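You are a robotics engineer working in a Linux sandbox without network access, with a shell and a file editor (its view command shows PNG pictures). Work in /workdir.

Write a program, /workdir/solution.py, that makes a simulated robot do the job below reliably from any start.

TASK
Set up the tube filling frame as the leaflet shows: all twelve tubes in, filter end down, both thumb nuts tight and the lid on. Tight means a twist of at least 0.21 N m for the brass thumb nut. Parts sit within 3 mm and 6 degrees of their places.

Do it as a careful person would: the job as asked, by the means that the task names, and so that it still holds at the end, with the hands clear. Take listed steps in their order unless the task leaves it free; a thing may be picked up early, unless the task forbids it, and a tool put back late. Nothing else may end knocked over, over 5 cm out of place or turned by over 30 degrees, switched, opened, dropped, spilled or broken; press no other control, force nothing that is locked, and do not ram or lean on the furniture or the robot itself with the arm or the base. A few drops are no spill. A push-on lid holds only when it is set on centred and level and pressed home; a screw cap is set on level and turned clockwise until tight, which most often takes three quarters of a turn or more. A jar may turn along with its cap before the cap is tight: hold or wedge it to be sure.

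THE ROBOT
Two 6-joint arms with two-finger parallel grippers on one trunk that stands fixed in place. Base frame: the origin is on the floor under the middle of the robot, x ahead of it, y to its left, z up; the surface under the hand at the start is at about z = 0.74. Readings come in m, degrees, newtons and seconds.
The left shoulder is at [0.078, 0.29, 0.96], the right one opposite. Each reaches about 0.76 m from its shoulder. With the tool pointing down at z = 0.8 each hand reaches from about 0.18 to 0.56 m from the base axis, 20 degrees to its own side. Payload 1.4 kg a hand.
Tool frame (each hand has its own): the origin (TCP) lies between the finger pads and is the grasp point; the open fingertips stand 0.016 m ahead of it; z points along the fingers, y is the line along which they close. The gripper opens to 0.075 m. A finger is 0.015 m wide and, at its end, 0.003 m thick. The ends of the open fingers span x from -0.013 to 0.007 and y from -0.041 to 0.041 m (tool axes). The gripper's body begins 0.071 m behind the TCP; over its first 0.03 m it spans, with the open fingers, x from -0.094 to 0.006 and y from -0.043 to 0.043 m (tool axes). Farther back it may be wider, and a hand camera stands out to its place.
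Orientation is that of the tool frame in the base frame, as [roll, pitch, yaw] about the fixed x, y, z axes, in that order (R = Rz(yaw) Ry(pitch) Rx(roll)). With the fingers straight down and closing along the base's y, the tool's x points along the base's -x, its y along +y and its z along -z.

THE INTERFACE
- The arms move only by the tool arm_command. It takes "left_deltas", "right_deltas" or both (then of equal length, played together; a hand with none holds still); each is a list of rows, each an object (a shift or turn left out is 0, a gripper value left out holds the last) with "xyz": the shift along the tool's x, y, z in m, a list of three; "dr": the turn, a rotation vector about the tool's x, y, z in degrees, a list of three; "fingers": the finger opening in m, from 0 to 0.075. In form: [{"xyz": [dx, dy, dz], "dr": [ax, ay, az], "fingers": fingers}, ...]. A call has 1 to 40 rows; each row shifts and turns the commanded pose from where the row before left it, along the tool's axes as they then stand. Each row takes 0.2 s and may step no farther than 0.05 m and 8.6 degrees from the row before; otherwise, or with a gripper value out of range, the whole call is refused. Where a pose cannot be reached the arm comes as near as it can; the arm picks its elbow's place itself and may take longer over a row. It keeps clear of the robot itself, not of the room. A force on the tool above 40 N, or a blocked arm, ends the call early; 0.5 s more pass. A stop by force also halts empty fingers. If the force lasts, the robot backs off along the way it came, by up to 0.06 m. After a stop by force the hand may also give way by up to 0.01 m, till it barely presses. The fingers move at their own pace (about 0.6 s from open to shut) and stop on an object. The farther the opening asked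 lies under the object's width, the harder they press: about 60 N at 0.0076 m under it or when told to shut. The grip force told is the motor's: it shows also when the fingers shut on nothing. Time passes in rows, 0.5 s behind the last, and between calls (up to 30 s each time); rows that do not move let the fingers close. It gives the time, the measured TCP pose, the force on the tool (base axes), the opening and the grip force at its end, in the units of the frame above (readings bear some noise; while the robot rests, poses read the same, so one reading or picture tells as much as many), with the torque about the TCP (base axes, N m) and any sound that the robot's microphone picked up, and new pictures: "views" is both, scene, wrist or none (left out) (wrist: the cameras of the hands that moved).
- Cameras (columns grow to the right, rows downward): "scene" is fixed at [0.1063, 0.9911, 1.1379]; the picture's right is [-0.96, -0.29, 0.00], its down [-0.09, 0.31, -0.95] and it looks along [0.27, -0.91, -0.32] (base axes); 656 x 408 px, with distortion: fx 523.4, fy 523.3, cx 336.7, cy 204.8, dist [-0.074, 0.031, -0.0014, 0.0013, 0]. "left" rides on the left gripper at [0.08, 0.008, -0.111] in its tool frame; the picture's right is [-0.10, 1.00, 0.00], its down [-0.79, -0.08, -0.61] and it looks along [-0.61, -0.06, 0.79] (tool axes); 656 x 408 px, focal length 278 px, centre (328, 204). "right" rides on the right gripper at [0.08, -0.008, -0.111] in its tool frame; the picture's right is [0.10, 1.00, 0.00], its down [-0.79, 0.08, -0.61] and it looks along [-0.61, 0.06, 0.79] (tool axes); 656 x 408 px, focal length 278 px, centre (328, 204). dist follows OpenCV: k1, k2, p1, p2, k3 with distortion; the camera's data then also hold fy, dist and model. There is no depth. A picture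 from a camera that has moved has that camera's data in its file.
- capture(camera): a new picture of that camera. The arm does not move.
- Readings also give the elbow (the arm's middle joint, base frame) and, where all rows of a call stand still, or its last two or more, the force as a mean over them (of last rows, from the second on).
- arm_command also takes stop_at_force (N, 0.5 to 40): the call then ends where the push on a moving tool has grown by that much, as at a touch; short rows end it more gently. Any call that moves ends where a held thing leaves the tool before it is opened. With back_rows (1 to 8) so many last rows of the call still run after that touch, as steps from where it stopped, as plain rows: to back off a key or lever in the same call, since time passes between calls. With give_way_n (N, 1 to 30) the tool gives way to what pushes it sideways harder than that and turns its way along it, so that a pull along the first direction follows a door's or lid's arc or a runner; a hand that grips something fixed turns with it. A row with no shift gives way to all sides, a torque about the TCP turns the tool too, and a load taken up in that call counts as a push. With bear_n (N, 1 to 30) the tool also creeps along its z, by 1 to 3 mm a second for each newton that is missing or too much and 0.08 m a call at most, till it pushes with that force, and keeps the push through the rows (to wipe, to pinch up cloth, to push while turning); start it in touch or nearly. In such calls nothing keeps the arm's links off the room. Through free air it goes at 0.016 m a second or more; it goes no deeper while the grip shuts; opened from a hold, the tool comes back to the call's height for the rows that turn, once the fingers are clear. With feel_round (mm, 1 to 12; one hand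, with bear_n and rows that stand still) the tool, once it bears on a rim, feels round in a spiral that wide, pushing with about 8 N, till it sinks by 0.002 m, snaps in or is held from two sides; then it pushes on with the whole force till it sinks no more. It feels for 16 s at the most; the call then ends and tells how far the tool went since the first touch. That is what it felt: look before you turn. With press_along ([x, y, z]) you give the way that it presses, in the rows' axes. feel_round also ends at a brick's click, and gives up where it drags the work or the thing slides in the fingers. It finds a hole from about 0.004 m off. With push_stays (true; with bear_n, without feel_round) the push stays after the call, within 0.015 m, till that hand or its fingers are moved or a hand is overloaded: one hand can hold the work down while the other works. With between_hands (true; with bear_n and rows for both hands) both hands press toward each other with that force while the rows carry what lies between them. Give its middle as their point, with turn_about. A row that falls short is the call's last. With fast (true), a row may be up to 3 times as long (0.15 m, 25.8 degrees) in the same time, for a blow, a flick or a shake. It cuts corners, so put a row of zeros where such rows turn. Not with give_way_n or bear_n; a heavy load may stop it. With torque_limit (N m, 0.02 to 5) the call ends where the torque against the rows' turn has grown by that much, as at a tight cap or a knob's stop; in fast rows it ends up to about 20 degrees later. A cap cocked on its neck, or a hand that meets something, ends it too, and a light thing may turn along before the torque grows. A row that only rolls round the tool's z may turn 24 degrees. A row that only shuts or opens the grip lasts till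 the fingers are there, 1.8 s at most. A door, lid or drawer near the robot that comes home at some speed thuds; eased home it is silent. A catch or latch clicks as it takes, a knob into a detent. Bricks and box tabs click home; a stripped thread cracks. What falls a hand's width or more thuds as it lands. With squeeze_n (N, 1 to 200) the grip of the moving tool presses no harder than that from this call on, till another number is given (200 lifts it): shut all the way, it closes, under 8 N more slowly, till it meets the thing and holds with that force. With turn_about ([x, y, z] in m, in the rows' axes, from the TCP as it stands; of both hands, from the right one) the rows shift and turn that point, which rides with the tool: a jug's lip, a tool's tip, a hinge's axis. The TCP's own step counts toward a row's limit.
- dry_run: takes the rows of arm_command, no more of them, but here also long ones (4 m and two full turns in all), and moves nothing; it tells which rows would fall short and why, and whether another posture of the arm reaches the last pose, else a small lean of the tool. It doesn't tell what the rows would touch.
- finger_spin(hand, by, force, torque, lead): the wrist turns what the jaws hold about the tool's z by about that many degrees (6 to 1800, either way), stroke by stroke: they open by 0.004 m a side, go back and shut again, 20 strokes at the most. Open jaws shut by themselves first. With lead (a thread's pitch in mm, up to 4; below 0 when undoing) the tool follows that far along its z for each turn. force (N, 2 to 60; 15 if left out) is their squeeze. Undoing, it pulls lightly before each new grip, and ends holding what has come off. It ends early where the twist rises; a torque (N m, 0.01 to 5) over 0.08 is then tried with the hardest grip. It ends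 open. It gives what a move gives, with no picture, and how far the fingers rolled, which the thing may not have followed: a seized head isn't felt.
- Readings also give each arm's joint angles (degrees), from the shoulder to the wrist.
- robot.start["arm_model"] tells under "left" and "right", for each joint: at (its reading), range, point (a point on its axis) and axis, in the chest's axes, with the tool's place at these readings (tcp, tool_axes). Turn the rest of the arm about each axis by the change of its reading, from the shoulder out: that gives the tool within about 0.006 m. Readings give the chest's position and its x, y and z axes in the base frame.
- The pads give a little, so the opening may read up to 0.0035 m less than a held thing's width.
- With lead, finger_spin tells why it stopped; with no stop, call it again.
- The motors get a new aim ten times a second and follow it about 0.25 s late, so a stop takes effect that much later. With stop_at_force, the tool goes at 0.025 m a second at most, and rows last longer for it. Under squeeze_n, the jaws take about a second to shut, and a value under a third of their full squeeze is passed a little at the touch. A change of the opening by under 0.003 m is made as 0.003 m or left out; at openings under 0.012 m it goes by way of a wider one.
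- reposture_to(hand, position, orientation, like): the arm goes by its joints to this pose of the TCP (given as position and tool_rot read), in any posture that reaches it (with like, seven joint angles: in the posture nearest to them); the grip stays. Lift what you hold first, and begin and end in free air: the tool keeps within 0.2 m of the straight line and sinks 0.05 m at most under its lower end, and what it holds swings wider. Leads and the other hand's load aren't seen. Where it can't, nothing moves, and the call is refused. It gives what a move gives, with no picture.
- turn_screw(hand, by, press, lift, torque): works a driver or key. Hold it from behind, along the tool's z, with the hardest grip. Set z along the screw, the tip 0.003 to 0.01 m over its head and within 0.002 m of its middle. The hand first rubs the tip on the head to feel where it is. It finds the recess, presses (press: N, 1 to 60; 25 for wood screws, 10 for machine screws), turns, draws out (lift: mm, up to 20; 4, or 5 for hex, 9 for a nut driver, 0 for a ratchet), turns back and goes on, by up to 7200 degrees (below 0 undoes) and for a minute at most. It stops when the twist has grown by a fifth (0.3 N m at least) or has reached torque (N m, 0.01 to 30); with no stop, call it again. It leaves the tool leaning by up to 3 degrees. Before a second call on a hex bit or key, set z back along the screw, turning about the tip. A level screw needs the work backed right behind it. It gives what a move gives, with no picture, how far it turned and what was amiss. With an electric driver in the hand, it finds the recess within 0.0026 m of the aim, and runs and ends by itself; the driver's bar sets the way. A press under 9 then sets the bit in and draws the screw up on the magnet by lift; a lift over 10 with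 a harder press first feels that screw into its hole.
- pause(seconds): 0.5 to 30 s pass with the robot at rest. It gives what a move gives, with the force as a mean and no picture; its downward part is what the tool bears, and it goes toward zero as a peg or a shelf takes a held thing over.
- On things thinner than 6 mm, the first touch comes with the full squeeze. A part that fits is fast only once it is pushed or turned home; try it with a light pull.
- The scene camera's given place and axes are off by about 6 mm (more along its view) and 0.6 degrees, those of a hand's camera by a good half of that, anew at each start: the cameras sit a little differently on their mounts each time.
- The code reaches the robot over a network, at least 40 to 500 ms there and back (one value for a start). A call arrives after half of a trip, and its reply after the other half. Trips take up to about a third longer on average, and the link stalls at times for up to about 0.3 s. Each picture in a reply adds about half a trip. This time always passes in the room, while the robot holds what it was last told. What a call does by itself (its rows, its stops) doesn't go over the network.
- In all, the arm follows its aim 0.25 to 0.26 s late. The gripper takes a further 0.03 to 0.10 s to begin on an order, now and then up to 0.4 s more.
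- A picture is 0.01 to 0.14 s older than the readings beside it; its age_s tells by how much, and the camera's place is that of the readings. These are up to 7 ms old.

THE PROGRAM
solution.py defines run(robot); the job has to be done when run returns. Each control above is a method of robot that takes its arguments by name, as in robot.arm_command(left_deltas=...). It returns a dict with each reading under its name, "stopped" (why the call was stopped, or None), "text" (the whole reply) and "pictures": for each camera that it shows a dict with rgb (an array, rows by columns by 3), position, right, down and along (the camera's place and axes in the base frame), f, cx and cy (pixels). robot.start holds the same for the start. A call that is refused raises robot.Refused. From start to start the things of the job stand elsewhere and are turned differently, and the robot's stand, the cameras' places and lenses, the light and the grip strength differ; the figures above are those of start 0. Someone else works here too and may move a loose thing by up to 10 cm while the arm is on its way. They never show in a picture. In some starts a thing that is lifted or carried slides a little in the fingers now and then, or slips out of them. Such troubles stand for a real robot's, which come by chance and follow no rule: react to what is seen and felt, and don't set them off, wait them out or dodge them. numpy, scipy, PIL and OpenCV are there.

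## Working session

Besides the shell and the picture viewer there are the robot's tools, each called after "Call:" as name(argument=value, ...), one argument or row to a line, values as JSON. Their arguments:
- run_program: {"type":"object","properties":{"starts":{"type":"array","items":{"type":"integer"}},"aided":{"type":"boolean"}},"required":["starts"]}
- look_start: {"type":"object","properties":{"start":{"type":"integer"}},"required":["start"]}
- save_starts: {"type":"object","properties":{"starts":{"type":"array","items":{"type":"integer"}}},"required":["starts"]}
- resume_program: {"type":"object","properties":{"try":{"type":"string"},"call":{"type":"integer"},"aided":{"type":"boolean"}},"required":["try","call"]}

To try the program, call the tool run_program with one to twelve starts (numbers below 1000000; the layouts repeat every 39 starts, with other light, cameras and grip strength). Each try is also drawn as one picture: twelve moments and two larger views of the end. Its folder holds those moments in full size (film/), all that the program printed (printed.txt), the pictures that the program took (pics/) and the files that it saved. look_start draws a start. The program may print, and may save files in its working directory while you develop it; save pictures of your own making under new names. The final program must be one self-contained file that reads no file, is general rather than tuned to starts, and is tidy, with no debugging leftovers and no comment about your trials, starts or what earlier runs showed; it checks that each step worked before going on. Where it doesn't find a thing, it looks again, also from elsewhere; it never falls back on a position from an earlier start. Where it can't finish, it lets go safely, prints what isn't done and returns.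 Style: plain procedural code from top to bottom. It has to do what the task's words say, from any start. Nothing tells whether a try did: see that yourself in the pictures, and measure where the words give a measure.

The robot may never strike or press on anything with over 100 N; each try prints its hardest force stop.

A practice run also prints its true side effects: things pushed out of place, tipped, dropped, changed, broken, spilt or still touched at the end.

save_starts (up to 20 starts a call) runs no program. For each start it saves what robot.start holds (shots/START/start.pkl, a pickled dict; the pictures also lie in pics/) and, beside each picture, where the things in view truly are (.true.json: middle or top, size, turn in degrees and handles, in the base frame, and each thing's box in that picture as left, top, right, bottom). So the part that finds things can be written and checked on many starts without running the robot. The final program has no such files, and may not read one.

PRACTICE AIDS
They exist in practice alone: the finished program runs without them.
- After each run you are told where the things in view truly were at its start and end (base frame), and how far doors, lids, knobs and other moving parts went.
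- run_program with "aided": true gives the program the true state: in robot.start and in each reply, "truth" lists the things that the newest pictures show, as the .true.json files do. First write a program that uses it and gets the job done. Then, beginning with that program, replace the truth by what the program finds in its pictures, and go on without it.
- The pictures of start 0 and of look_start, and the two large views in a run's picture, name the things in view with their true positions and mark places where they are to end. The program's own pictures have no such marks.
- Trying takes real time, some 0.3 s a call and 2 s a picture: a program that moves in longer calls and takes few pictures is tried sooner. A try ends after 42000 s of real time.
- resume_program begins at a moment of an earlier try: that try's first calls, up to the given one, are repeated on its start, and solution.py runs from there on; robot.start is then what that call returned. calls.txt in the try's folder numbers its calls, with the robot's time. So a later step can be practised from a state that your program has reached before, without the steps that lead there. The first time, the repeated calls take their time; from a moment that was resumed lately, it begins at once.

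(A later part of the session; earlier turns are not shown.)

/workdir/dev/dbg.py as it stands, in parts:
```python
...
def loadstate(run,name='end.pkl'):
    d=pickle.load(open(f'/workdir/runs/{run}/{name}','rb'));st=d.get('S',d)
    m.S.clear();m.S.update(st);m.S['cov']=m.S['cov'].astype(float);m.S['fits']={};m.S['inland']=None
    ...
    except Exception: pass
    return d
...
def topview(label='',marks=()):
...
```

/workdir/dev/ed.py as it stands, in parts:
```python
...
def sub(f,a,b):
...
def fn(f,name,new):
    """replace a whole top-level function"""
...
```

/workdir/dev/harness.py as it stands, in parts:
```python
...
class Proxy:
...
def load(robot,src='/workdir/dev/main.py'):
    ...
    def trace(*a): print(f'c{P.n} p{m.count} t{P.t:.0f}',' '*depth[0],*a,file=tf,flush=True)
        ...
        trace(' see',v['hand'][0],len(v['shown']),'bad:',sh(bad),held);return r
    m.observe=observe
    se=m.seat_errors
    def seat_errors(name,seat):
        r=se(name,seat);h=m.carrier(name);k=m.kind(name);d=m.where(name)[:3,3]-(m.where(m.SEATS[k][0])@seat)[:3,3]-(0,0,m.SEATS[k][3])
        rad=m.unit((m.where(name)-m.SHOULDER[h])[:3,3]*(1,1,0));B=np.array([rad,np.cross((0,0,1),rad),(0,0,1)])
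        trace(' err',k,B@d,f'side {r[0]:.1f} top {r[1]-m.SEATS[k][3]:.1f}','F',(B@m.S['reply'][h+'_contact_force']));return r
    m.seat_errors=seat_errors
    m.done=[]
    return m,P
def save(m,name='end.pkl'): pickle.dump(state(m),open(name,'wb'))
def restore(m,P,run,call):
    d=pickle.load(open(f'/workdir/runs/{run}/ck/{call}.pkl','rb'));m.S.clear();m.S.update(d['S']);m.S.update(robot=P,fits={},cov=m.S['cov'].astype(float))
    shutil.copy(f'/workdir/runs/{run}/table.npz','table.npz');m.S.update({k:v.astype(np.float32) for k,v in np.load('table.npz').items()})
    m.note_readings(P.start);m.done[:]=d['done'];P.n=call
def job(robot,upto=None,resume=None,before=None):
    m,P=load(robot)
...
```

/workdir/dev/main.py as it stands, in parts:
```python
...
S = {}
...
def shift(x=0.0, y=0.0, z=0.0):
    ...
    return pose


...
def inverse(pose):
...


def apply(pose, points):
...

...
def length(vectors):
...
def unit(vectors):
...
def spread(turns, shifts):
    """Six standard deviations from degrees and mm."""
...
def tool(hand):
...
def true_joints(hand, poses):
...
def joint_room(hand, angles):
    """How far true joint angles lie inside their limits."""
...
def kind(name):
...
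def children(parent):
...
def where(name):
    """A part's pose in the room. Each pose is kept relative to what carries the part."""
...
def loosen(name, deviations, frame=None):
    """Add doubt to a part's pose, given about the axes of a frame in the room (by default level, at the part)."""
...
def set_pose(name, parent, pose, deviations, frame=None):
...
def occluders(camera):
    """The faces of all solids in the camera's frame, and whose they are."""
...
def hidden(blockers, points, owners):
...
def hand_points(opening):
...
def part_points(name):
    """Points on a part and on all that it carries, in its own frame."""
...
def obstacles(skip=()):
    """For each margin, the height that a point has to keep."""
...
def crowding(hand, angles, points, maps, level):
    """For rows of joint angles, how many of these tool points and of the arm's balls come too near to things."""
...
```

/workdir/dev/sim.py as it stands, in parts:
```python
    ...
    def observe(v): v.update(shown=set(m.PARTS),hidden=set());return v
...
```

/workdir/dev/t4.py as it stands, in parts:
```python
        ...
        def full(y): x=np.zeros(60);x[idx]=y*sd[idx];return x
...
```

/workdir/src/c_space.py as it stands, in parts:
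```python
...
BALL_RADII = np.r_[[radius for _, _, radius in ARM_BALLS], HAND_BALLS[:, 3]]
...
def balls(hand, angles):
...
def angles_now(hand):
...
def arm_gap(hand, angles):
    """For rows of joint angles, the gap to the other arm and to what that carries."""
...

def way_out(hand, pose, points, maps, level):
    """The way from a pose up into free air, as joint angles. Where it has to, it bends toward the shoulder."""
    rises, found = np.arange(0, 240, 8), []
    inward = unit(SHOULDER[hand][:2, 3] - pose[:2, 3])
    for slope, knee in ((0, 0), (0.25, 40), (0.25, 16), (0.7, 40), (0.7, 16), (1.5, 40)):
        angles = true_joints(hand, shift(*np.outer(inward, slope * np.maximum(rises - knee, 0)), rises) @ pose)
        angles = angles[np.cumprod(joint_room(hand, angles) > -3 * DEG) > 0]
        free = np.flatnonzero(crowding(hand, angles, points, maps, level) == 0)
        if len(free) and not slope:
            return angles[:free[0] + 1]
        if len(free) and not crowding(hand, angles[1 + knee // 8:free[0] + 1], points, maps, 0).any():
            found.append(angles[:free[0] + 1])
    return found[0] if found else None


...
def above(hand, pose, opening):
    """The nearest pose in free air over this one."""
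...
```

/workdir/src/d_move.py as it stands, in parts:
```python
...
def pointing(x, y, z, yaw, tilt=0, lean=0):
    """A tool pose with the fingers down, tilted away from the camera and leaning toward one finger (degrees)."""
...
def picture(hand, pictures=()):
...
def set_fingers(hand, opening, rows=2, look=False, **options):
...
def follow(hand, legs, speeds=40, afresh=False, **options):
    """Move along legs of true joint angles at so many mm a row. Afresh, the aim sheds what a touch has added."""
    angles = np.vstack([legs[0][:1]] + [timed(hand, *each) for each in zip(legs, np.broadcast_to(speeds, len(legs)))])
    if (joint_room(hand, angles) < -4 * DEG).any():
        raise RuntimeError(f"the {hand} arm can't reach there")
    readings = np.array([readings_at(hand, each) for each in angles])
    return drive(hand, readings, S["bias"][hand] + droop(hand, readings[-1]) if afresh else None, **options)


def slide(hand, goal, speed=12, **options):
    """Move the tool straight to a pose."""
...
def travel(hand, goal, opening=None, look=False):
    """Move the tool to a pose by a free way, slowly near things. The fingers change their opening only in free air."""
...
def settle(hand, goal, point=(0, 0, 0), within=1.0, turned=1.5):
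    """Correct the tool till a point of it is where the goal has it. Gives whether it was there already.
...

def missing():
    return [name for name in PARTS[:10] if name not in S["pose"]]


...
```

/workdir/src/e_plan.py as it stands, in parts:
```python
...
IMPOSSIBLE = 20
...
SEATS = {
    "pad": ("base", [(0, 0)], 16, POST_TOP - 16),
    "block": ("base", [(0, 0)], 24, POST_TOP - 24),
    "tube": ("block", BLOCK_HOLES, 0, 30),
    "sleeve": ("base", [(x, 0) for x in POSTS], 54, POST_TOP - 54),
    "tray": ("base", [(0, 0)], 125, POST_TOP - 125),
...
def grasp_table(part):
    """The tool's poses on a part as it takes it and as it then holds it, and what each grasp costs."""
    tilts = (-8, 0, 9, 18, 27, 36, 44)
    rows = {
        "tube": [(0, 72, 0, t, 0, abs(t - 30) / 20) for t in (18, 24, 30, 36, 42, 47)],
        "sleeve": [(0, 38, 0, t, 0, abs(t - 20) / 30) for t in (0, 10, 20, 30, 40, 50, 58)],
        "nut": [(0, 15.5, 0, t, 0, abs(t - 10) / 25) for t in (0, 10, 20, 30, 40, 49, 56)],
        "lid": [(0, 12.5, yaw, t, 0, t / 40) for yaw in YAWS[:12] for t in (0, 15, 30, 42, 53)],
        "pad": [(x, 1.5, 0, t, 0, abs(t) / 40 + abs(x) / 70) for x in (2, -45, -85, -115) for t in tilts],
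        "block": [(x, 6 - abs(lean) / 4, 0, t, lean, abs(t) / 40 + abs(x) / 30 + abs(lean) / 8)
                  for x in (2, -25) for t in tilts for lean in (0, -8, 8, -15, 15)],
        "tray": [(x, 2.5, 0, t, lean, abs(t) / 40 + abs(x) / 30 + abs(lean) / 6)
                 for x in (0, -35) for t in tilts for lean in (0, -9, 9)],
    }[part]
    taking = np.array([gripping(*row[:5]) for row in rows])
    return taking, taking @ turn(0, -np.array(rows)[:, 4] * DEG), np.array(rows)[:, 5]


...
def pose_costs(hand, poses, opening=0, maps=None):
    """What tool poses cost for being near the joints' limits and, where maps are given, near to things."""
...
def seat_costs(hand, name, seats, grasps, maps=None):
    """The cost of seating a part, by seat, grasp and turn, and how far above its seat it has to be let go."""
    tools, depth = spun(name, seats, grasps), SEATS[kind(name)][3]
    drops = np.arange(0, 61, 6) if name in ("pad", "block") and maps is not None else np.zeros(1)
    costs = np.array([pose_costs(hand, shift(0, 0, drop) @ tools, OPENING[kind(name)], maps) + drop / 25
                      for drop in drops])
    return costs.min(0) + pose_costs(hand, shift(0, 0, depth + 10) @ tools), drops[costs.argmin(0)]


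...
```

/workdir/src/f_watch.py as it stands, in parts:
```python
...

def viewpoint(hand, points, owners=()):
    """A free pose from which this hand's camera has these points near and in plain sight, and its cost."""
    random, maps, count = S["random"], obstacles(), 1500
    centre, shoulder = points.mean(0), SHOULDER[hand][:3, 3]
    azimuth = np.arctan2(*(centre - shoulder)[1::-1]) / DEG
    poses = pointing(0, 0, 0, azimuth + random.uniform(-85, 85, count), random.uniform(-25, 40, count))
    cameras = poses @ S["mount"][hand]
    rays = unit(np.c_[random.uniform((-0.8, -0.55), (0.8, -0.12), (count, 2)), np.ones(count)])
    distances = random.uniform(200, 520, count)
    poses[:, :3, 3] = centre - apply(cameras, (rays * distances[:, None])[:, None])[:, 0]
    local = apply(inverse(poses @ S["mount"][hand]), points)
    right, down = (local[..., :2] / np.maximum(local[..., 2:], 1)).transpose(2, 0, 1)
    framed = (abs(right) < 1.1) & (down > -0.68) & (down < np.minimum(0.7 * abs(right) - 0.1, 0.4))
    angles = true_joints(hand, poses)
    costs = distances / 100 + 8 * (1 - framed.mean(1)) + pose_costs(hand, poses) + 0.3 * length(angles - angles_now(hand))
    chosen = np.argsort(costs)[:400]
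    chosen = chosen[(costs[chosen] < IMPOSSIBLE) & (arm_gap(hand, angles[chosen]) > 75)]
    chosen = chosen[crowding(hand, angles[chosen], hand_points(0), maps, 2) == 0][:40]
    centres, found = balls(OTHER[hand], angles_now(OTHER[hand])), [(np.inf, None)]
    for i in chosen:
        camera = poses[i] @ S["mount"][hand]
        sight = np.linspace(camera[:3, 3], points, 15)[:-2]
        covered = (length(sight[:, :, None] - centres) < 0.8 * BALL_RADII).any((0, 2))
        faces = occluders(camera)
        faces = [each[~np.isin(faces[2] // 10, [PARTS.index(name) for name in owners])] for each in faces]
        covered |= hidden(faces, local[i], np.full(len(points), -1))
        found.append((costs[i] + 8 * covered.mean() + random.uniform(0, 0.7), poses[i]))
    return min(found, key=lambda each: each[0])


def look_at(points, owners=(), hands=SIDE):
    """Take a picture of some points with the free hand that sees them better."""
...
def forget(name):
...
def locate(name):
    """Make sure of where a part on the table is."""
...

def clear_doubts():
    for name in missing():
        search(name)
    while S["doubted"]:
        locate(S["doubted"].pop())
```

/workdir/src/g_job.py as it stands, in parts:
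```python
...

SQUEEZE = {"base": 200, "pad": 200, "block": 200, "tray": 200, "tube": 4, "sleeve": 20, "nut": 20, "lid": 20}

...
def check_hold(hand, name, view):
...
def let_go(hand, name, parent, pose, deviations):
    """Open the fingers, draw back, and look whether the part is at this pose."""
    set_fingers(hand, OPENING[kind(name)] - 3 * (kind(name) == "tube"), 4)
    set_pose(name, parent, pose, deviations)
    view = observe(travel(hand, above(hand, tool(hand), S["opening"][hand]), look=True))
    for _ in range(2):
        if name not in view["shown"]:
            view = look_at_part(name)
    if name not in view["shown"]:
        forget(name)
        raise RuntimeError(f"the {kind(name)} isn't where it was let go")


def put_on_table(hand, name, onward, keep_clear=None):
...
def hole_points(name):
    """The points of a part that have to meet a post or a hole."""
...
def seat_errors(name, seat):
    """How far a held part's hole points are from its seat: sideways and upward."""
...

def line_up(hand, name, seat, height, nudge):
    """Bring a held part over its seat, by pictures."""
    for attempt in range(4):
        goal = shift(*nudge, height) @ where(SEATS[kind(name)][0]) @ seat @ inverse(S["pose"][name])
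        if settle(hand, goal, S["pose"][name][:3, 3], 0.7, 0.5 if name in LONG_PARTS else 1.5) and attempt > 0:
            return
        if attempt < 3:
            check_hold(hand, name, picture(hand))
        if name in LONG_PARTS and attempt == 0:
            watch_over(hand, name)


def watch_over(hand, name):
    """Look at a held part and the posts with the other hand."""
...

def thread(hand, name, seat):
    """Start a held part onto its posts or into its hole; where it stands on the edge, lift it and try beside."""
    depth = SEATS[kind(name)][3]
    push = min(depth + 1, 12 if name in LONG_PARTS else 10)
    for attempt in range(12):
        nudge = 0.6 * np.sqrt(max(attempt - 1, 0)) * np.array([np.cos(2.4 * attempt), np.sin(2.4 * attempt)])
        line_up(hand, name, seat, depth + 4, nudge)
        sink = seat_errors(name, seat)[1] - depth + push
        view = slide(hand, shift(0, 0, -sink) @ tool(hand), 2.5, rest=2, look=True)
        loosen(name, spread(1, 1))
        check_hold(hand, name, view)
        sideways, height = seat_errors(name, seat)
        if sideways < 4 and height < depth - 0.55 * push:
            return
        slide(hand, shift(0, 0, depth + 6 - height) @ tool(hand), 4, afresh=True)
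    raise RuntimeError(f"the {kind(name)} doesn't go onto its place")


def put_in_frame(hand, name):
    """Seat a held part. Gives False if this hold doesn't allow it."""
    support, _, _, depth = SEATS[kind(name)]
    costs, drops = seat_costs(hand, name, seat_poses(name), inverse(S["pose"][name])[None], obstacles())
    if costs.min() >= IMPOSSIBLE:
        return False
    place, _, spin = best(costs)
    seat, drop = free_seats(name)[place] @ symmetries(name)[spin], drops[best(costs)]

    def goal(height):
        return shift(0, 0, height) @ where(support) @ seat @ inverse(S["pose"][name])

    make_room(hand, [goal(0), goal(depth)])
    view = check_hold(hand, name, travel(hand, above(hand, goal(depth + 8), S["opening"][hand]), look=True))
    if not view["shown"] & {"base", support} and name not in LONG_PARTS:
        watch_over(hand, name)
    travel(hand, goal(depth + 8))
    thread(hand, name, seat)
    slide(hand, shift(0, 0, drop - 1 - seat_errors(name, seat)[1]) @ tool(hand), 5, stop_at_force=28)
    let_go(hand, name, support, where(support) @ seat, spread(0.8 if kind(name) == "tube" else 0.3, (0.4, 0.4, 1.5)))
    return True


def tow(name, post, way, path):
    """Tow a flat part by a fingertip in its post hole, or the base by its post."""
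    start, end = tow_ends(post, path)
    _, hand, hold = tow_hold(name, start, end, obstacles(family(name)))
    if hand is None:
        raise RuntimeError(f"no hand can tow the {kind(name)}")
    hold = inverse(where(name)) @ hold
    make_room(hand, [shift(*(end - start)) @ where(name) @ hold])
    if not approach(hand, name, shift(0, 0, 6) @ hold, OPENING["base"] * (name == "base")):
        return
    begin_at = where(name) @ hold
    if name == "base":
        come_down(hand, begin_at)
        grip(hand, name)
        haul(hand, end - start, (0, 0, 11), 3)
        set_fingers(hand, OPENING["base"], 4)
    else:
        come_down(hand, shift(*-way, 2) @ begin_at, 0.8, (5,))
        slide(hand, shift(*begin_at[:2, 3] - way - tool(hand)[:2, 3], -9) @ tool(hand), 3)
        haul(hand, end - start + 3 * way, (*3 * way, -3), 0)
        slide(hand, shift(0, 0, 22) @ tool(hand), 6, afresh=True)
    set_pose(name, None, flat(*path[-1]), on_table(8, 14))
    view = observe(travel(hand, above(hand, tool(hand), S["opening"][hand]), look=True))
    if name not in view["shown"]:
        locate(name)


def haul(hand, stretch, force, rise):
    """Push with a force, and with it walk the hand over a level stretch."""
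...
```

View /workdir/v/m.png

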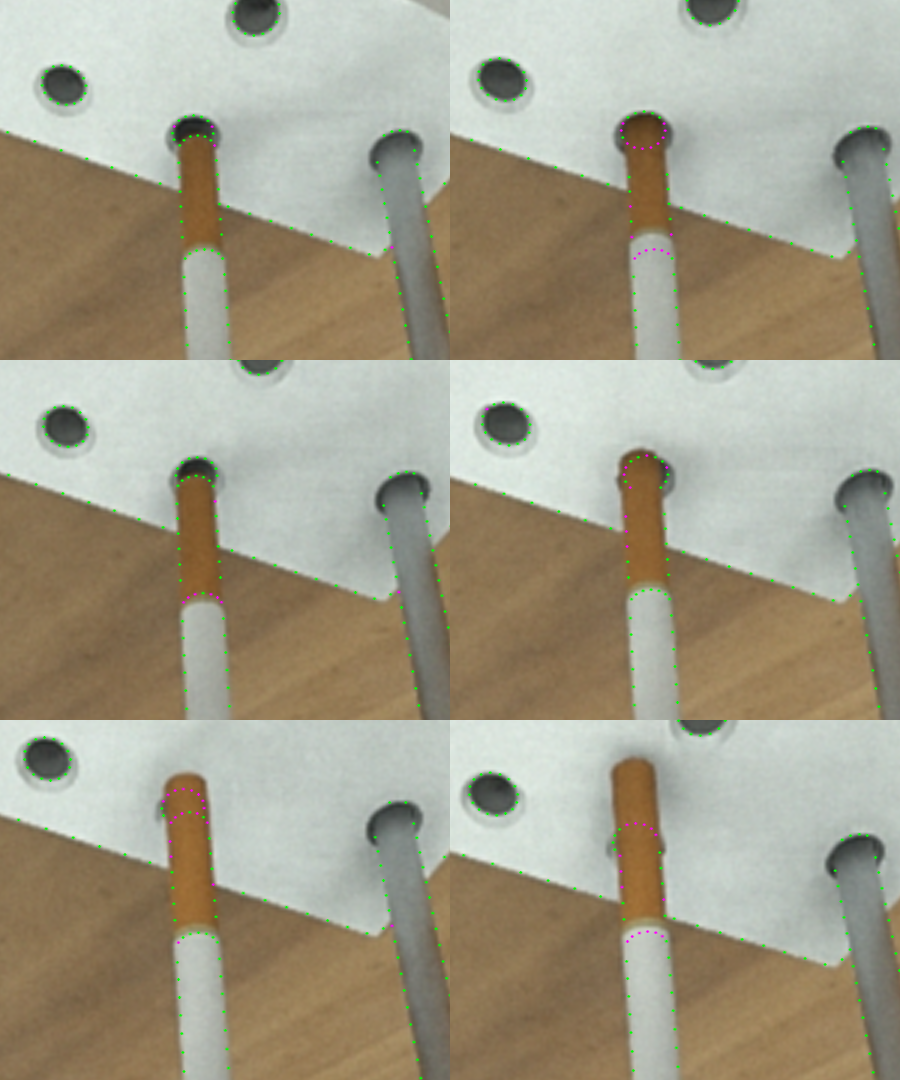

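```bash
cd /workdir/dev
cat calls.py; python3 calls.py 029_start9 46 51; cat > t31.py <<'E'
from dbg import *
d=loadstate('029_start9');print(m.tool('left').round(2),m.where('pad').round(2))
cv2.imwrite('/workdir/v/m.png',topview())
pts=np.vstack([m.hand_points(53)]+[m.apply(m.S['pose'][n],m.part_points(n)) for n in m.children('left')])
maps=m.obstacles()
for z in range(0,240,24):
    a=m.true_joints('left',m.shift(0,0,np.array([z]))@m.tool('left'));print(z,m.joint_room('left',a)/m.DEG,[m.crowding('left',a,pts,maps,l) for l in(0,1,2)])
E
python3 t31.py
```

```text
"""python3 calls.py RUN FROM TO: per call true tool pose estimate is not stored; prints readings"""
import sys,pickle,numpy as np
np.set_printoptions(precision=1,suppress=True,linewidth=200)
def log(run):
    f=open(f'/workdir/runs/{run}/log.pkl','rb');out=[]
    while 1:
        try: out.append(pickle.load(f))
        except Exception: return out
if __name__=='__main__':
  for e in log(sys.argv[1]):
    if int(sys.argv[2])<=e['n']<=int(sys.argv[3]):
        a,r=e['args'],e['reply'];hs=[h for h in('left','right') if h+'_deltas' in a] or [a.get('camera') or a.get('hand')];h=hs[0];rows=a.get(h+'_deltas',[])
        if h+'_position' not in r: continue
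        print(e['n'],h[0],len(rows),{k:v for k,v in a.items() if 'deltas' not in k and v!='none'} or '',np.array(r[h+'_position'])*1000-(0,0,740),np.array(r[h+'_tool_rot']).round(),'F',r[h+'_contact_force'],'T',r[h+'_torque'],'o%.1f'%(r[h+'_opening']*1000),r[h+'_finger_force'],(r['stopped'] or '')[:40])
46 l 6  [ 481.4 -112.4   89. ] [178.  36. 119.] F [1.5, -1.5, 2.0] T [0.04, 0.02, -0.01] o31.5 0.0 
47 l 6 {'squeeze_n': 200} [ 481.4 -112.6   88.9] [178.  36. 119.] F [1.5, -1.2, 2.7] T [0.12, 0.02, -0.09] o7.6 59.9 
48 l 6  [ 485.5 -113.4  108.8] [178.  36. 120.] F [12.3, -7.0, -21.2] T [-0.48, 0.26, -0.05] o7.7 59.9 
49 l 6  [ 474.8 -110.8   94.2] [179.  35. 120.] F [-8.5, 3.9, -10.7] T [-0.07, -0.41, -0.06] o7.7 59.7 stopped in row 4 (left hand): the force 
50 l 9  [ 475.5 -110.2  209.3] [179.  36. 120.] F [-1.5, 1.4, -1.8] T [0.02, 0.02, -0.02] o0.0 45.8 stopped in row 9 (left hand): the held t
51 l 2  [ 475.5 -110.3  209.3] [179.  36. 120.] F [-1.9, 2.0, -1.2] T [0.0, 0.0, -0.02] o0.0 45.6 
[[  0.14  -0.99   0.01 582.91]
 [ -0.99  -0.14   0.   328.76]
 [ -0.    -0.01  -1.   105.21]
 [  0.     0.     0.     1.  ]] [[  0.14   0.99  -0.01 583.46]
 [ -0.99   0.14   0.   327.37]
 [  0.     0.     1.    88.98]
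 [  0.     0.     0.     1.  ]]
0 [-3.5] [array([0]), array([0]), array([0])]
24 [-10.43] [array([0]), array([0]), array([0])]
48 [-16.3] [array([0]), array([0]), array([0])]
72 [-22.58] [array([0]), array([0]), array([0])]
96 [-29.29] [array([0]), array([0]), array([0])]
120 [-36.41] [array([0]), array([0]), array([0])]
144 [-43.93] [array([0]), array([0]), array([0])]
168 [-51.97] [array([0]), array([0]), array([0])]
192 [-61.79] [array([0]), array([0]), array([0])]
216 [-72.38] [array([0]), array([0]), array([0])]
```

View /workdir/v/m.png

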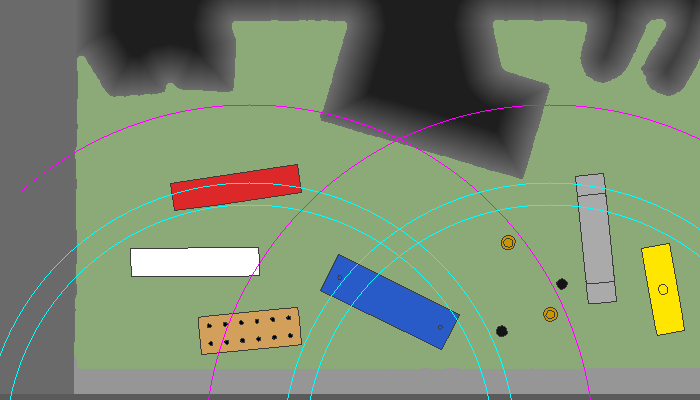

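```bash
cd /workdir/dev; cat ed.py; cat > e1.py <<'E'
from ed import *
fn('c_space.py','way_out','''def way_out(hand, pose, points, maps, level):
    """The way from a pose up into free air, as joint angles. Where it has to, it bends toward the shoulder."""
    rises, inward = np.arange(0, 240, 8), unit(SHOULDER[hand][:2, 3] - pose[:2, 3])
    room = min(0, joint_room(hand, true_joints(hand, pose)))
    bends = ((0, 0), (0.25, 40), (0.25, 16), (0.7, 40), (0.7, 16), (1.5, 40), (0.7, 0))
    for least_room, (slope, knee) in itertools.product((room - 0.2 * DEG, room - 2.5 * DEG), bends):
        angles = true_joints(hand, shift(*np.outer(inward, slope * np.maximum(rises - knee, 0)), rises) @ pose)
        angles = angles[np.cumprod(joint_room(hand, angles) > least_room) > 0]
        free = np.flatnonzero(crowding(hand, angles, points, maps, level) == 0)
        if len(free) and not (slope and crowding(hand, angles[1 + knee // 8:free[0] + 1], points, maps, 0).any()):
            return angles[:free[0] + 1]
    return None
''')
sub('d_move.py','''    if (joint_room(hand, angles) < -4 * DEG).any():''','''    if joint_room(hand, angles).min() < min(-4 * DEG, joint_room(hand, angles[0]) - 3 * DEG):''')
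fn('f_watch.py','viewpoint','''def viewpoint(hand, points, owners, across):
    """A free pose from which this hand's camera has these points near and in plain sight, and its cost.

    It looks across a given direction if it can, and stays where it is unless another place is clearly better.
    """
    random, maps, count = S["random"], obstacles(), 1500
    centre, shoulder = points.mean(0), SHOULDER[hand][:3, 3]
    azimuth = np.arctan2(*(centre - shoulder)[1::-1]) / DEG
    poses = pointing(0, 0, 0, azimuth + random.uniform(-85, 85, count), random.uniform(-25, 50, count))
    rays = unit(np.c_[random.uniform((-0.8, -0.55), (0.8, -0.12), (count, 2)), np.ones(count)])
    poses[:, :3, 3] = centre - apply(poses @ S["mount"][hand], (rays * random.uniform(200, 520, (count, 1)))[:, None])[:, 0]
    poses[0] = tool(hand)
    cameras, angles = poses @ S["mount"][hand], true_joints(hand, poses)
    local, sights = apply(inverse(cameras), points), centre - cameras[:, :3, 3]
    right, down = (local[..., :2] / np.maximum(local[..., 2:], 1)).transpose(2, 0, 1)
    framed = (abs(right) < 1.1) & (down > -0.68) & (down < np.minimum(0.7 * abs(right) - 0.1, 0.4))
    costs = length(sights) / 100 + 8 * (1 - framed.mean(1)) + pose_costs(hand, poses) + 0.3 * length(angles - angles[0])
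    if across is None:
        costs += random.uniform(0, 0.7, count) + 3 * (length(poses[:, :3, 3] - poses[0, :3, 3]) < 30)
    else:
        costs += 5 * (unit(sights) @ unit(across)) ** 2 - 0.7 * (np.arange(count) == 0)
    chosen = np.argsort(costs)[:400]
    chosen = chosen[(costs[chosen] < IMPOSSIBLE) & (arm_gap(hand, angles[chosen]) > 75 - 12 * (chosen == 0))]
    chosen = chosen[(crowding(hand, angles[chosen], hand_points(0), maps, 2) == 0) | (chosen == 0)][:40]
    centres, found = balls(OTHER[hand], angles_now(OTHER[hand])), [(np.inf, None)]
    for i in chosen:
        sight = np.linspace(cameras[i, :3, 3], points, 15)[:-2]
        covered = (length(sight[:, :, None] - centres) < 0.8 * BALL_RADII).any((0, 2))
        faces = occluders(cameras[i])
        faces = [each[~np.isin(faces[2] // 10, [PARTS.index(name) for name in owners])] for each in faces]
        covered |= hidden(faces, local[i], np.full(len(points), -1))
        found.append((costs[i] + 8 * covered.mean(), poses[i]))
    return min(found, key=lambda each: each[0])
''')
fn('f_watch.py','look_at','''def look_at(points, owners=(), hands=SIDE, across=None):
    """Take a picture of some points with the free hand that sees them better."""
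    options = [(*viewpoint(hand, points, owners, across), hand) for hand in hands if not children(hand)]
    _, pose, hand = min(options, key=lambda option: option[0])
    if pose is None:
        raise RuntimeError("no place to look from")
    return observe(picture(hand) if np.allclose(pose, tool(hand)) else travel(hand, pose, 0, look=True))
''')
sub('e_plan.py','''"tube": [(0, 72, 0, t, 0, abs(t - 30) / 20) for t in (18, 24, 30, 36, 42, 47)],''','''"tube": [(0, 72, 0, t, 0, abs(t - 16) / 20) for t in (10, 16, 23, 30, 36, 42, 47)],''')
sub('e_plan.py','''    drops = np.arange(0, 61, 6) if name in ("pad", "block") and maps is not None else np.zeros(1)
''','''    drops = np.arange(0, 61, 6) if name in ("pad", "block") and maps is not None else np.array([8 * (name in TUBES)])
''')
sub('g_job.py','"tube": 4, "sleeve": 20','"tube": 22, "sleeve": 20')
fn('g_job.py','line_up','''def line_up(hand, name, seat, height, nudge):
    """Bring a held part over its seat, by pictures of both hands."""
    for attempt in range(5):
        goal = shift(*nudge, height) @ where(SEATS[kind(name)][0]) @ seat @ inverse(S["pose"][name])
        if settle(hand, goal, S["pose"][name][:3, 3], 0.7, 0.5 if name in LONG_PARTS else 1.2) and attempt > 0:
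            return
        if attempt < 4:
            check_hold(hand, name, picture(hand))
        if attempt == 0:
            watch_over(hand, name, seat)
''')
fn('g_job.py','watch_over','''def watch_over(hand, name, seat):
    """Look at a held part and its seat with the other hand, across the line of sight of the hand that holds it."""
    support, _, _, depth = SEATS[kind(name)]
    heights = (-75, -35, 0, 20) if name in LONG_PARTS else (-5, 5, 15, 25, 35)
    points = apply(where(support) @ seat, np.vstack([hole_points(name) + (0, 0, depth + z) for z in heights]))
    across = points.mean(0) - (tool(hand) @ S["mount"][hand])[:3, 3]
    view = look_at(points, ("base", support, name), [OTHER[hand]], across)
    if not view["shown"] & {"base", support}:
        locate("base")
    return view
''')
fn('g_job.py','thread','''def thread(hand, name, seat):
    """Start a held part onto its posts or into its hole; where it stands on the edge, lift it and try beside."""
    depth = SEATS[kind(name)][3]
    push = min(depth + 1, 12 if name in LONG_PARTS else 9)
    inward = unit(SHOULDER[hand] - where(name))[:2, 3] * 0
    for attempt in range(12):
        nudge = 0.5 * np.sqrt(max(attempt - 1, 0)) * np.array([np.cos(2.4 * attempt), np.sin(2.4 * attempt)])
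        line_up(hand, name, seat, depth + 3.5, nudge + inward)
        sink = seat_errors(name, seat)[1] - depth + push
        view = slide(hand, shift(0, 0, -sink) @ tool(hand), 2.5, rest=2, look=True)
        loosen(name, spread(1.5, 1.5), tool(hand))
        check_hold(hand, name, view)
        watch_over(hand, name, seat)
        sideways, height = seat_errors(name, seat)
        if sideways < 3 and height < depth - 0.55 * push:
            return
        slide(hand, shift(0, 0, depth + 6 - height) @ tool(hand), 4, afresh=True)
        loosen(name, spread(1, 1), tool(hand))
    raise RuntimeError(f"the {kind(name)} doesn't go onto its place")
'''.replace('unit(SHOULDER[hand] - where(name))[:2, 3] * 0','0.5 * unit((SHOULDER[hand] - where(name))[:2, 3])'))
sub('g_job.py','''    if not view["shown"] & {"base", support} and name not in LONG_PARTS:
        watch_over(hand, name)
''','''    if not view["shown"] & {"base", support}:
        watch_over(hand, name, seat)
''')
sub('g_job.py','haul(hand, end - start, (0, 0, 11), 3)','haul(hand, end - start, (0, 0, 8.5), 3)')
sub('g_job.py','''                forget(name)
        travel(hand, above(hand, tool(hand), S["opening"][hand]))''','''                forget(name)
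        if not children(hand) and 3 < S["opening"][hand] < 60 and S["reply"][hand + "_finger_force"] > 3:
            set_fingers(hand, S["opening"][hand] + 12, 4)
        travel(hand, above(hand, tool(hand), S["opening"][hand]))''')
sub('f_watch.py','''def clear_doubts():
    for name in missing():''','''def clear_doubts():
    for name in [name for name in PARTS if name not in S["pose"]]:''')
sub('d_move.py','''def missing():
    return [name for name in PARTS[:10] if name not in S["pose"]]
''','''def missing():
    return [name for name in PARTS[:10] if name not in S["pose"]]
''')
E
python3 e1.py; python3 -c "import build"; ls ../runs/029_start23/ck ../runs/029_start1/ck ../runs/029_start0/ck ../runs/029_start9/ck; grep persist ../runs/029_start{23,1}/trace.txt; cat sim.py | head -60
```

```text
import re
def sub(f,a,b):
    p='/workdir/src/'+f;s=open(p).read();assert s.count(a)==1,(f,s.count(a),a);open(p,'w').write(s.replace(a,b))
def fn(f,name,new):
    """replace a whole top-level function"""
    p='/workdir/src/'+f;s=open(p).read();k=re.search(r'^def '+name+r'\(.*?(?=^\S|\Z)',s[:],re.S|re.M) if 0 else None
    i=s.index('\ndef '+name+'(')+1;j=re.compile(r'\n\n\n(?=\S)|\n*\Z').search(s,i)
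    open(p,'w').write(s[:i]+new.strip('\n')+s[j.start():] if new.strip() else s[:i]+s[j.end():])
../runs/029_start0/ck:
128.pkl
146.pkl
17.pkl
31.pkl

../runs/029_start1/ck:
103.pkl
125.pkl
143.pkl
17.pkl
31.pkl
74.pkl

../runs/029_start23/ck:
102.pkl
128.pkl
149.pkl
169.pkl
17.pkl
22.pkl
47.pkl
80.pkl

../runs/029_start9/ck:
17.pkl
88.pkl
../runs/029_start23/trace.txt:c17 p16 t62  persist station_base
../runs/029_start23/trace.txt:c22 p21 t94  persist advance pad
../runs/029_start23/trace.txt:c47 p33 t154  persist advance block
../runs/029_start23/trace.txt:c80 p42 t214  persist advance tube 12
../runs/029_start23/trace.txt:c102 p49 t258  persist advance tube 10
../runs/029_start23/trace.txt:c128 p56 t303  persist advance tube 8
../runs/029_start23/trace.txt:c149 p63 t343  persist advance tube 6
../runs/029_start23/trace.txt:c169 p70 t388  persist advance tube 11
../runs/029_start1/trace.txt:c17 p16 t61  persist station_base
../runs/029_start1/trace.txt:c31 p18 t106  persist advance pad
../runs/029_start1/trace.txt:c74 p29 t197  persist advance block
../runs/029_start1/trace.txt:c103 p38 t258  persist advance tube 5
../runs/029_start1/trace.txt:c125 p44 t304  persist advance tube 7
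../runs/029_start1/trace.txt:c143 p50 t341  persist advance tube 3
"""kinematic dry run of the whole job on a saved survey"""
import sys,build
from dbg import *
from mock import Mock
import types,traceback
def dry(run,verbose=0,tubes=True):
    loadstate(run);R=Mock(m,0);S=m.S;S.update(robot=R,doubted=set(),last={},random=np.random.default_rng(0))
    for h in m.SIDE:
        P=m.link_frames(h,S['joints'][h])[6];R.r[h+'_position']=list((P[:3,3]+(0,0,740))/1000);R.r[h+'_tool_rot']=list(m.Rotation.from_matrix(P[:3,:3]).as_euler('xyz',degrees=True));R.r[h+'_opening']=0
    m.FRICTION[:]=0;m.STIFFNESS[:]=10**8;m.note_readings(R.r);S['aim']=dict(S['joints']);S['bias']={h:np.zeros(6) for h in m.SIDE};S['slack']={h:np.zeros(6) for h in m.SIDE}
    log=[]
    m.make_view=lambda h,p:dict(hand=h)
    def observe(v): v.update(shown=set(m.PARTS),hidden=set());return v
    m.observe=observe
    def grip(h,n): R.r[h+'_opening']=m.WIDTH[m.kind(n)]/1000;S['opening'][h]=m.WIDTH[m.kind(n)]
    m.grip=grip
    def wrap(name,f):
        o=ORIG.setdefault(name,getattr(m,name))
        def g(*a,**k):
            r=o(*a,**k);t=f(r,*a)
            if t: log.append(t)
            return r
        setattr(m,name,g)
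    wrap('tow',lambda r,n,p,w,pa:f'tow:{n}{len(pa)*12-12}')
    wrap('put_on_table',lambda r,h,n,*a:f'stage:{h[0]}{n}')
    wrap('put_in_frame',lambda r,h,n:r and m.kind(n)!='tube' and f'{h[0]}:{n}'+(f'(drop{S["drop"]:.0f})' if S.get("drop") else ''))
    o=ORIG.setdefault('let_go',m.let_go)
    def let_go(h,n,par,pose,dev): S['drop']=max(0,round(m.where(n)[2,3]-pose[2,3]));return o(h,n,par,pose,dev)
    m.let_go=let_go
    t=time.time();ims=[topview(run)];ok=True
    try:
        m.persist(m.station_base);log.append(f'st{m.station_costs(m.where("base")[None])[0]:.1f}');b=m.where('base');ims=None
        for n in ['pad','block']+['tube']*12+m.SLEEVES+['tray']+m.NUTS+['lid']:
            m.persist(m.advance,m.next_tube() if n=='tube' else n)
            if n in m.NUTS and hasattr(m,'stroke_plan'):
                h,poses=m.stroke_plan(n)[1:];log.append(f'{h[0]}{len(poses)}');S['pose'][n][2,3]=134
    except Exception as e:
        ok=False;log.append(f'FAIL {n if "n" in dir() else ""} {e}')
        if verbose or not isinstance(e,RuntimeError): traceback.print_exc()
    print(run,f'{time.time()-t:.0f}s {R.calls}c',' '.join(log),flush=True)
    fin=topview(run);pickle.dump({k:v for k,v in S.items() if k!='robot'},open('/tmp/simend.pkl','wb'));b=m.where('base');loadstate(run)
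    return topview(run,[('base',b,(255,255,255))]) if ok else fin
ORIG={}
if __name__=='__main__':
    mont([dry(r,len(sys.argv)==2) for r in sys.argv[1:]],2,'/workdir/v/m.png')
```

```bash
cd /workdir/dev; python3 - <<'E'
s=open('harness.py').read()
s=s.replace("    m.done=[]\n","""    m.done=[]
    if os.environ.get('SKIPLOST','1')=='1':
        srch=m.search
        def search(name):
            if m.kind(name)!='tube': return srch(name)
            trace('LOST',name);m.set_pose(name,'block',m.where('block')@m.shift(0,-300,-900),m.spread(.1,.1))
        m.search=search
""")
open('harness.py','w').write(s)
E
cat > ../solution.py <<'E'
import sys;sys.path.insert(0,'/workdir/dev')
import harness
def run(robot):
    harness.job(robot,resume=('029_start23',80))
E
timeout 500 python3 sim.py 023_start80 2>&1 | tail -12
```

```text
023_start80 28s 345c stage:lnut 1 tow:base48 st1.6 tow:pad24 l:pad(drop29) l:block r:sleeve 1 l:sleeve 2 r:tray l:nut 1 l40 r:nut 2 l40 r:lid
```

Call:
resume_program(
  try="029_start23",
  call=80,
  aided=true,
)

```text
start 23: the program ran to its end; ended at 1157 s after 549 calls; force stops 0; side effects: hw funnels is still touched; picture: runs/030_start23/film.png
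truly, at the start (base frame, m): filling frame base middle [0.364, -0.036, 0.816], turned 172.0 degrees; red rubber pad middle [0.584, 0.262, 0.744], turned 90.0 degrees; white tube block middle [0.456, 0.254, 0.755], turned -96.0 degrees; cork-tipped tube middle [0.325, 0.27, 0.796], turned -89.0 degrees; cork-tipped tube middle [0.326, 0.238, 0.796], turned -89.0 degrees; cork-tipped tube middle [0.327, 0.206, 0.796], turned -89.0 degrees; cork-tipped tube middle [0.327, 0.174, 0.796], turned -89.0 degrees; cork-tipped tube middle [0.328, 0.142, 0.796], turned -89.0 degrees; cork-tipped tube middle [0.328, 0.11, 0.796], turned -89.0 degrees; cork-tipped tube middle [0.289, 0.27, 0.796], turned -89.0 degrees; cork-tipped tube middle [0.29, 0.238, 0.796], turned -89.0 degrees; cork-tipped tube middle [0.291, 0.206, 0.796], turned -89.0 degrees; cork-tipped tube middle [0.291, 0.174, 0.796], turned -89.0 degrees; cork-tipped tube middle [0.292, 0.142, 0.796], turned -89.0 degrees; cork-tipped tube middle [0.292, 0.11, 0.796], turned -89.0 degrees; black sleeve middle [0.365, -0.305, 0.775], turned 100.0 degrees
truly, at the end (base frame, m): filling frame base middle [0.364, -0.036, 0.816], turned 172.0 degrees; red rubber pad middle [0.364, -0.036, 0.76], turned 172.0 degrees; white tube block middle [0.364, -0.037, 0.779], turned -8.0 degrees; cork-tipped tube middle [0.376, -0.052, 0.814], turned -103.0 degrees; cork-tipped tube middle [0.379, -0.024, 0.814], turned -97.0 degrees; cork-tipped tube middle [0.352, -0.021, 0.814], turned -83.0 degrees; cork-tipped tube middle [0.32, -0.045, 0.814], turned -122.0 degrees; cork-tipped tube middle [0.324, -0.017, 0.814], turned -98.0 degrees; cork-tipped tube middle [0.296, -0.014, 0.814], turned -83.0 degrees; cork-tipped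 tube middle [0.431, -0.06, 0.814], turned -53.0 degrees; cork-tipped tube middle [0.435, -0.032, 0.814], turned -135.0 degrees; cork-tipped tube middle [0.403, -0.056, 0.814], turned -122.0 degrees; cork-tipped tube middle [0.407, -0.028, 0.814], turned -104.0 degrees; cork-tipped tube middle [0.348, -0.048, 0.814], turned -122.0 degrees; cork-tipped tube middle [0.292, -0.042, 0.814], turned -158.0 degrees; black sleeve middle [0.253, -0.022, 0.829], turned 149.0 degrees
FAILED the tray doesn't sit in the hand as it should
done to ['sleeve 2'] 629 calls 1157 s 49 cpu 5 retries
```

```bash
cd /workdir; cat > dev/sm.py <<'E'
"""summary of a trace: per persist step calls, attempts, oddities"""
import sys,re
for run in sys.argv[1:]:
    out=[];cur=None
    for l in open(f'/workdir/runs/{run}/trace.txt'):
        w=l.split();t=' '.join(w[3:])
        if w[3]=='persist': out.append(f'\n{w[0]} {w[1]} '+t[8:].replace('advance ','')+':')
        elif not out: continue
        elif w[3]=='err' and prev in('see',) and 'after' in state: out.append('['+' '.join(t.split('side')[1].replace('top ','').split('F')[0].split())+' Fz'+t.split()[-1].strip(']')+']');state=''
        elif w[3]=='err' and state=='': state='after' if float(t.split('top')[1].split()[0])>0 else ''
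        elif w[3]=='thread': state=''
        elif w[3]=='=' and 'grip' in t and last=='grip': out.append('g'+t.split('grip')[1].split()[0])
        elif w[3]=='RAISE': out.append(f'!{w[0]}{w[1]}({t[6:50]})')
        elif w[3] in('tow','put_on_table','search','locate','LOST'): out.append(w[3]+':'+''.join(w[4:7])[:12].split('{')[0].split('[')[0])
        elif w[3]=='stroke': out.append('s')
        prev=w[3]
        if w[3] not in('=','!','see'): last=w[3]
    print(run,' '.join(out))
E
python3 dev/sm.py 030_start23; tail -42 runs/030_start23/trace.txt | cut -c1-170
```

```text
030_start23 
c80 p0 tube 12: g44.7 [2.9 -4.6 Fz12.8] [2.6 -3.7 Fz12.6] [0.7 -9.4 Fz0.1] 
c147 p22 tube 10: g45.4 [0.4 -5.5 Fz0.6] 
c179 p32 tube 8: g45.0 [1.0 -0.7 Fz] [1.3 -0.9 Fz14.8] [1.5 -0.7 Fz] [0.6 -9.1 Fz1.3] 
c240 p58 tube 6: g45.6 [0.5 -5.9 Fz1.3] 
c261 p67 tube 11: g44.6 [3.6 -0.3 Fz15.2] [0.2 -8.2 Fz1.3] 
c299 p82 tube 9: g20.4 [0.4 -9.1 Fz2.1] 
c318 p90 tube 4: g42.7 [0.2 -7.6 Fz1.4] 
c340 p99 tube 7: g18.7 [3.0 -0.8 Fz14.6] [2.7 -1.0 Fz] [0.9 -7.9 Fz2.6] 
c385 p117 tube 5: g44.4 [2.5 -0.0 Fz14.6] [3.1 -0.6 Fz15.9] [4.2 -0.4 Fz12.3] [2.8 -0.6 Fz] [1.6 -0.3 Fz14.5] [2.4 -0.5 Fz12.9] [2.1 -0.3 Fz13.3] [0.9 -7.4 Fz1.1] 
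c495 p163 tube 2: g41.7 [0.3 -7.9 Fz1.5] 
c515 p171 tube 3: g19.5 [0.5 -8.0 Fz] 
c534 p179 tube 1: g43.3 [0.6 -8.3 Fz2.5] 
c555 p187 sleeve 1: g19.0 [0.7 -8.5 Fz-0.9] 
c589 p198 sleeve 2: g17.8 [0.6 -8.8 Fz1.3] 
c609 p206 tray: g51.2 !c617p208(the tray doesn't sit in the hand as it shoul) !c620p209(the tray doesn't sit in the hand as it shoul) !c623p210(the tray doesn't sit in the hand as it shoul) !c626p211(the tray doesn't sit in the hand as it shoul) !c629p212(the tray doesn't sit in the hand as it shoul)
c599 p200 t1085   put_in_frame right sleeve 2
c600 p201 t1091     see r 18 bad: pad rack  held sleeve 2 ok [250.3 -16.6 176. ]
c601 p201 t1093    thread right sleeve 2 <112,0,54>
c603 p202 t1094      see r 17 bad: pad rack  held sleeve 2 ok [251.7 -15.6 155.8]
c603 p202 t1094     watch_over right sleeve 2 <112,0,54>
c604 p203 t1100       see l 18 bad: t12 tray  held sleeve 2 ok [251.8 -15.5 155.9]
c604 p203 t1100      err sleeve [-0.6  0.3  4.2] side 0.7 top 4.2 F [-2.   0.2 -0.1]
c605 p204 t1103      see r 18 bad: pad  held sleeve 2 ok [252.  -15.3 142.9]
c605 p204 t1103     watch_over right sleeve 2 <112,0,54>
c606 p205 t1103       see l 18 bad: nut1 tray  held sleeve 2 ok [252.  -15.4 142.9]
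c606 p205 t1103      err sleeve [-0.5  0.2 -8.8] side 0.6 top -8.8 F [-0.6 -0.7  1.3]
c606 p205 t1103     err sleeve [-0.5  0.2 -8.8] side 0.6 top -8.8 F [-0.6 -0.7  1.3]
c607 p205 t1108    let_go right sleeve 2 base <252,-15,55> #6
c609 p206 t1113      see r 18 bad: pad 
c609 p206 t1113  persist advance tray
c609 p206 t1113   pick right tray <4,-0,20>
c612 p207 t1126     see r 1 bad:  
c614 p207 t1130    grip right tray
c615 p207 t1133     = None open 55.9 grip 51.2 F [-9.7, -1.4, 1.9] T [0.08, -0.12, 0.04]
c617 p208 t1136     see r 0 bad: tray  held tray BAD [ 592.9 -298.9   97. ]
c617 p208 t1136    RAISE the tray doesn't sit in the hand as it should
c617 p208 t1136   PRINT Trying again: the tray doesn't sit in the hand as 
c617 p208 t1136   recover
c619 p208 t1139   put_in_frame right tray
c620 p209 t1145     see r 2 bad: tray  held tray BAD [367.2 -25.4 182.6]
c620 p209 t1145    RAISE the tray doesn't sit in the hand as it should
c620 p209 t1145   PRINT Trying again: the tray doesn't sit in the hand as 
c620 p209 t1145   recover
c622 p209 t1148   put_in_frame right tray
c623 p210 t1149     see r 2 bad: tray  held tray BAD [364.6 -27.1 177.9]
c623 p210 t1149    RAISE the tray doesn't sit in the hand as it should
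c623 p210 t1149   PRINT Trying again: the tray doesn't sit in the hand as 
c623 p210 t1149   recover
c625 p210 t1152   put_in_frame right tray
c626 p211 t1153     see r 2 bad: tray  held tray BAD [364.6 -27.3 177. ]
c626 p211 t1153    RAISE the tray doesn't sit in the hand as it should
c626 p211 t1153   PRINT Trying again: the tray doesn't sit in the hand as 
c626 p211 t1153   recover
c628 p211 t1155   put_in_frame right tray
c629 p212 t1157     see r 2 bad: tray  held tray BAD [364.3 -28.4 176.5]
c629 p212 t1157    RAISE the tray doesn't sit in the hand as it should
c629 p212 t1157   PRINT Trying again: the tray doesn't sit in the hand as 
```

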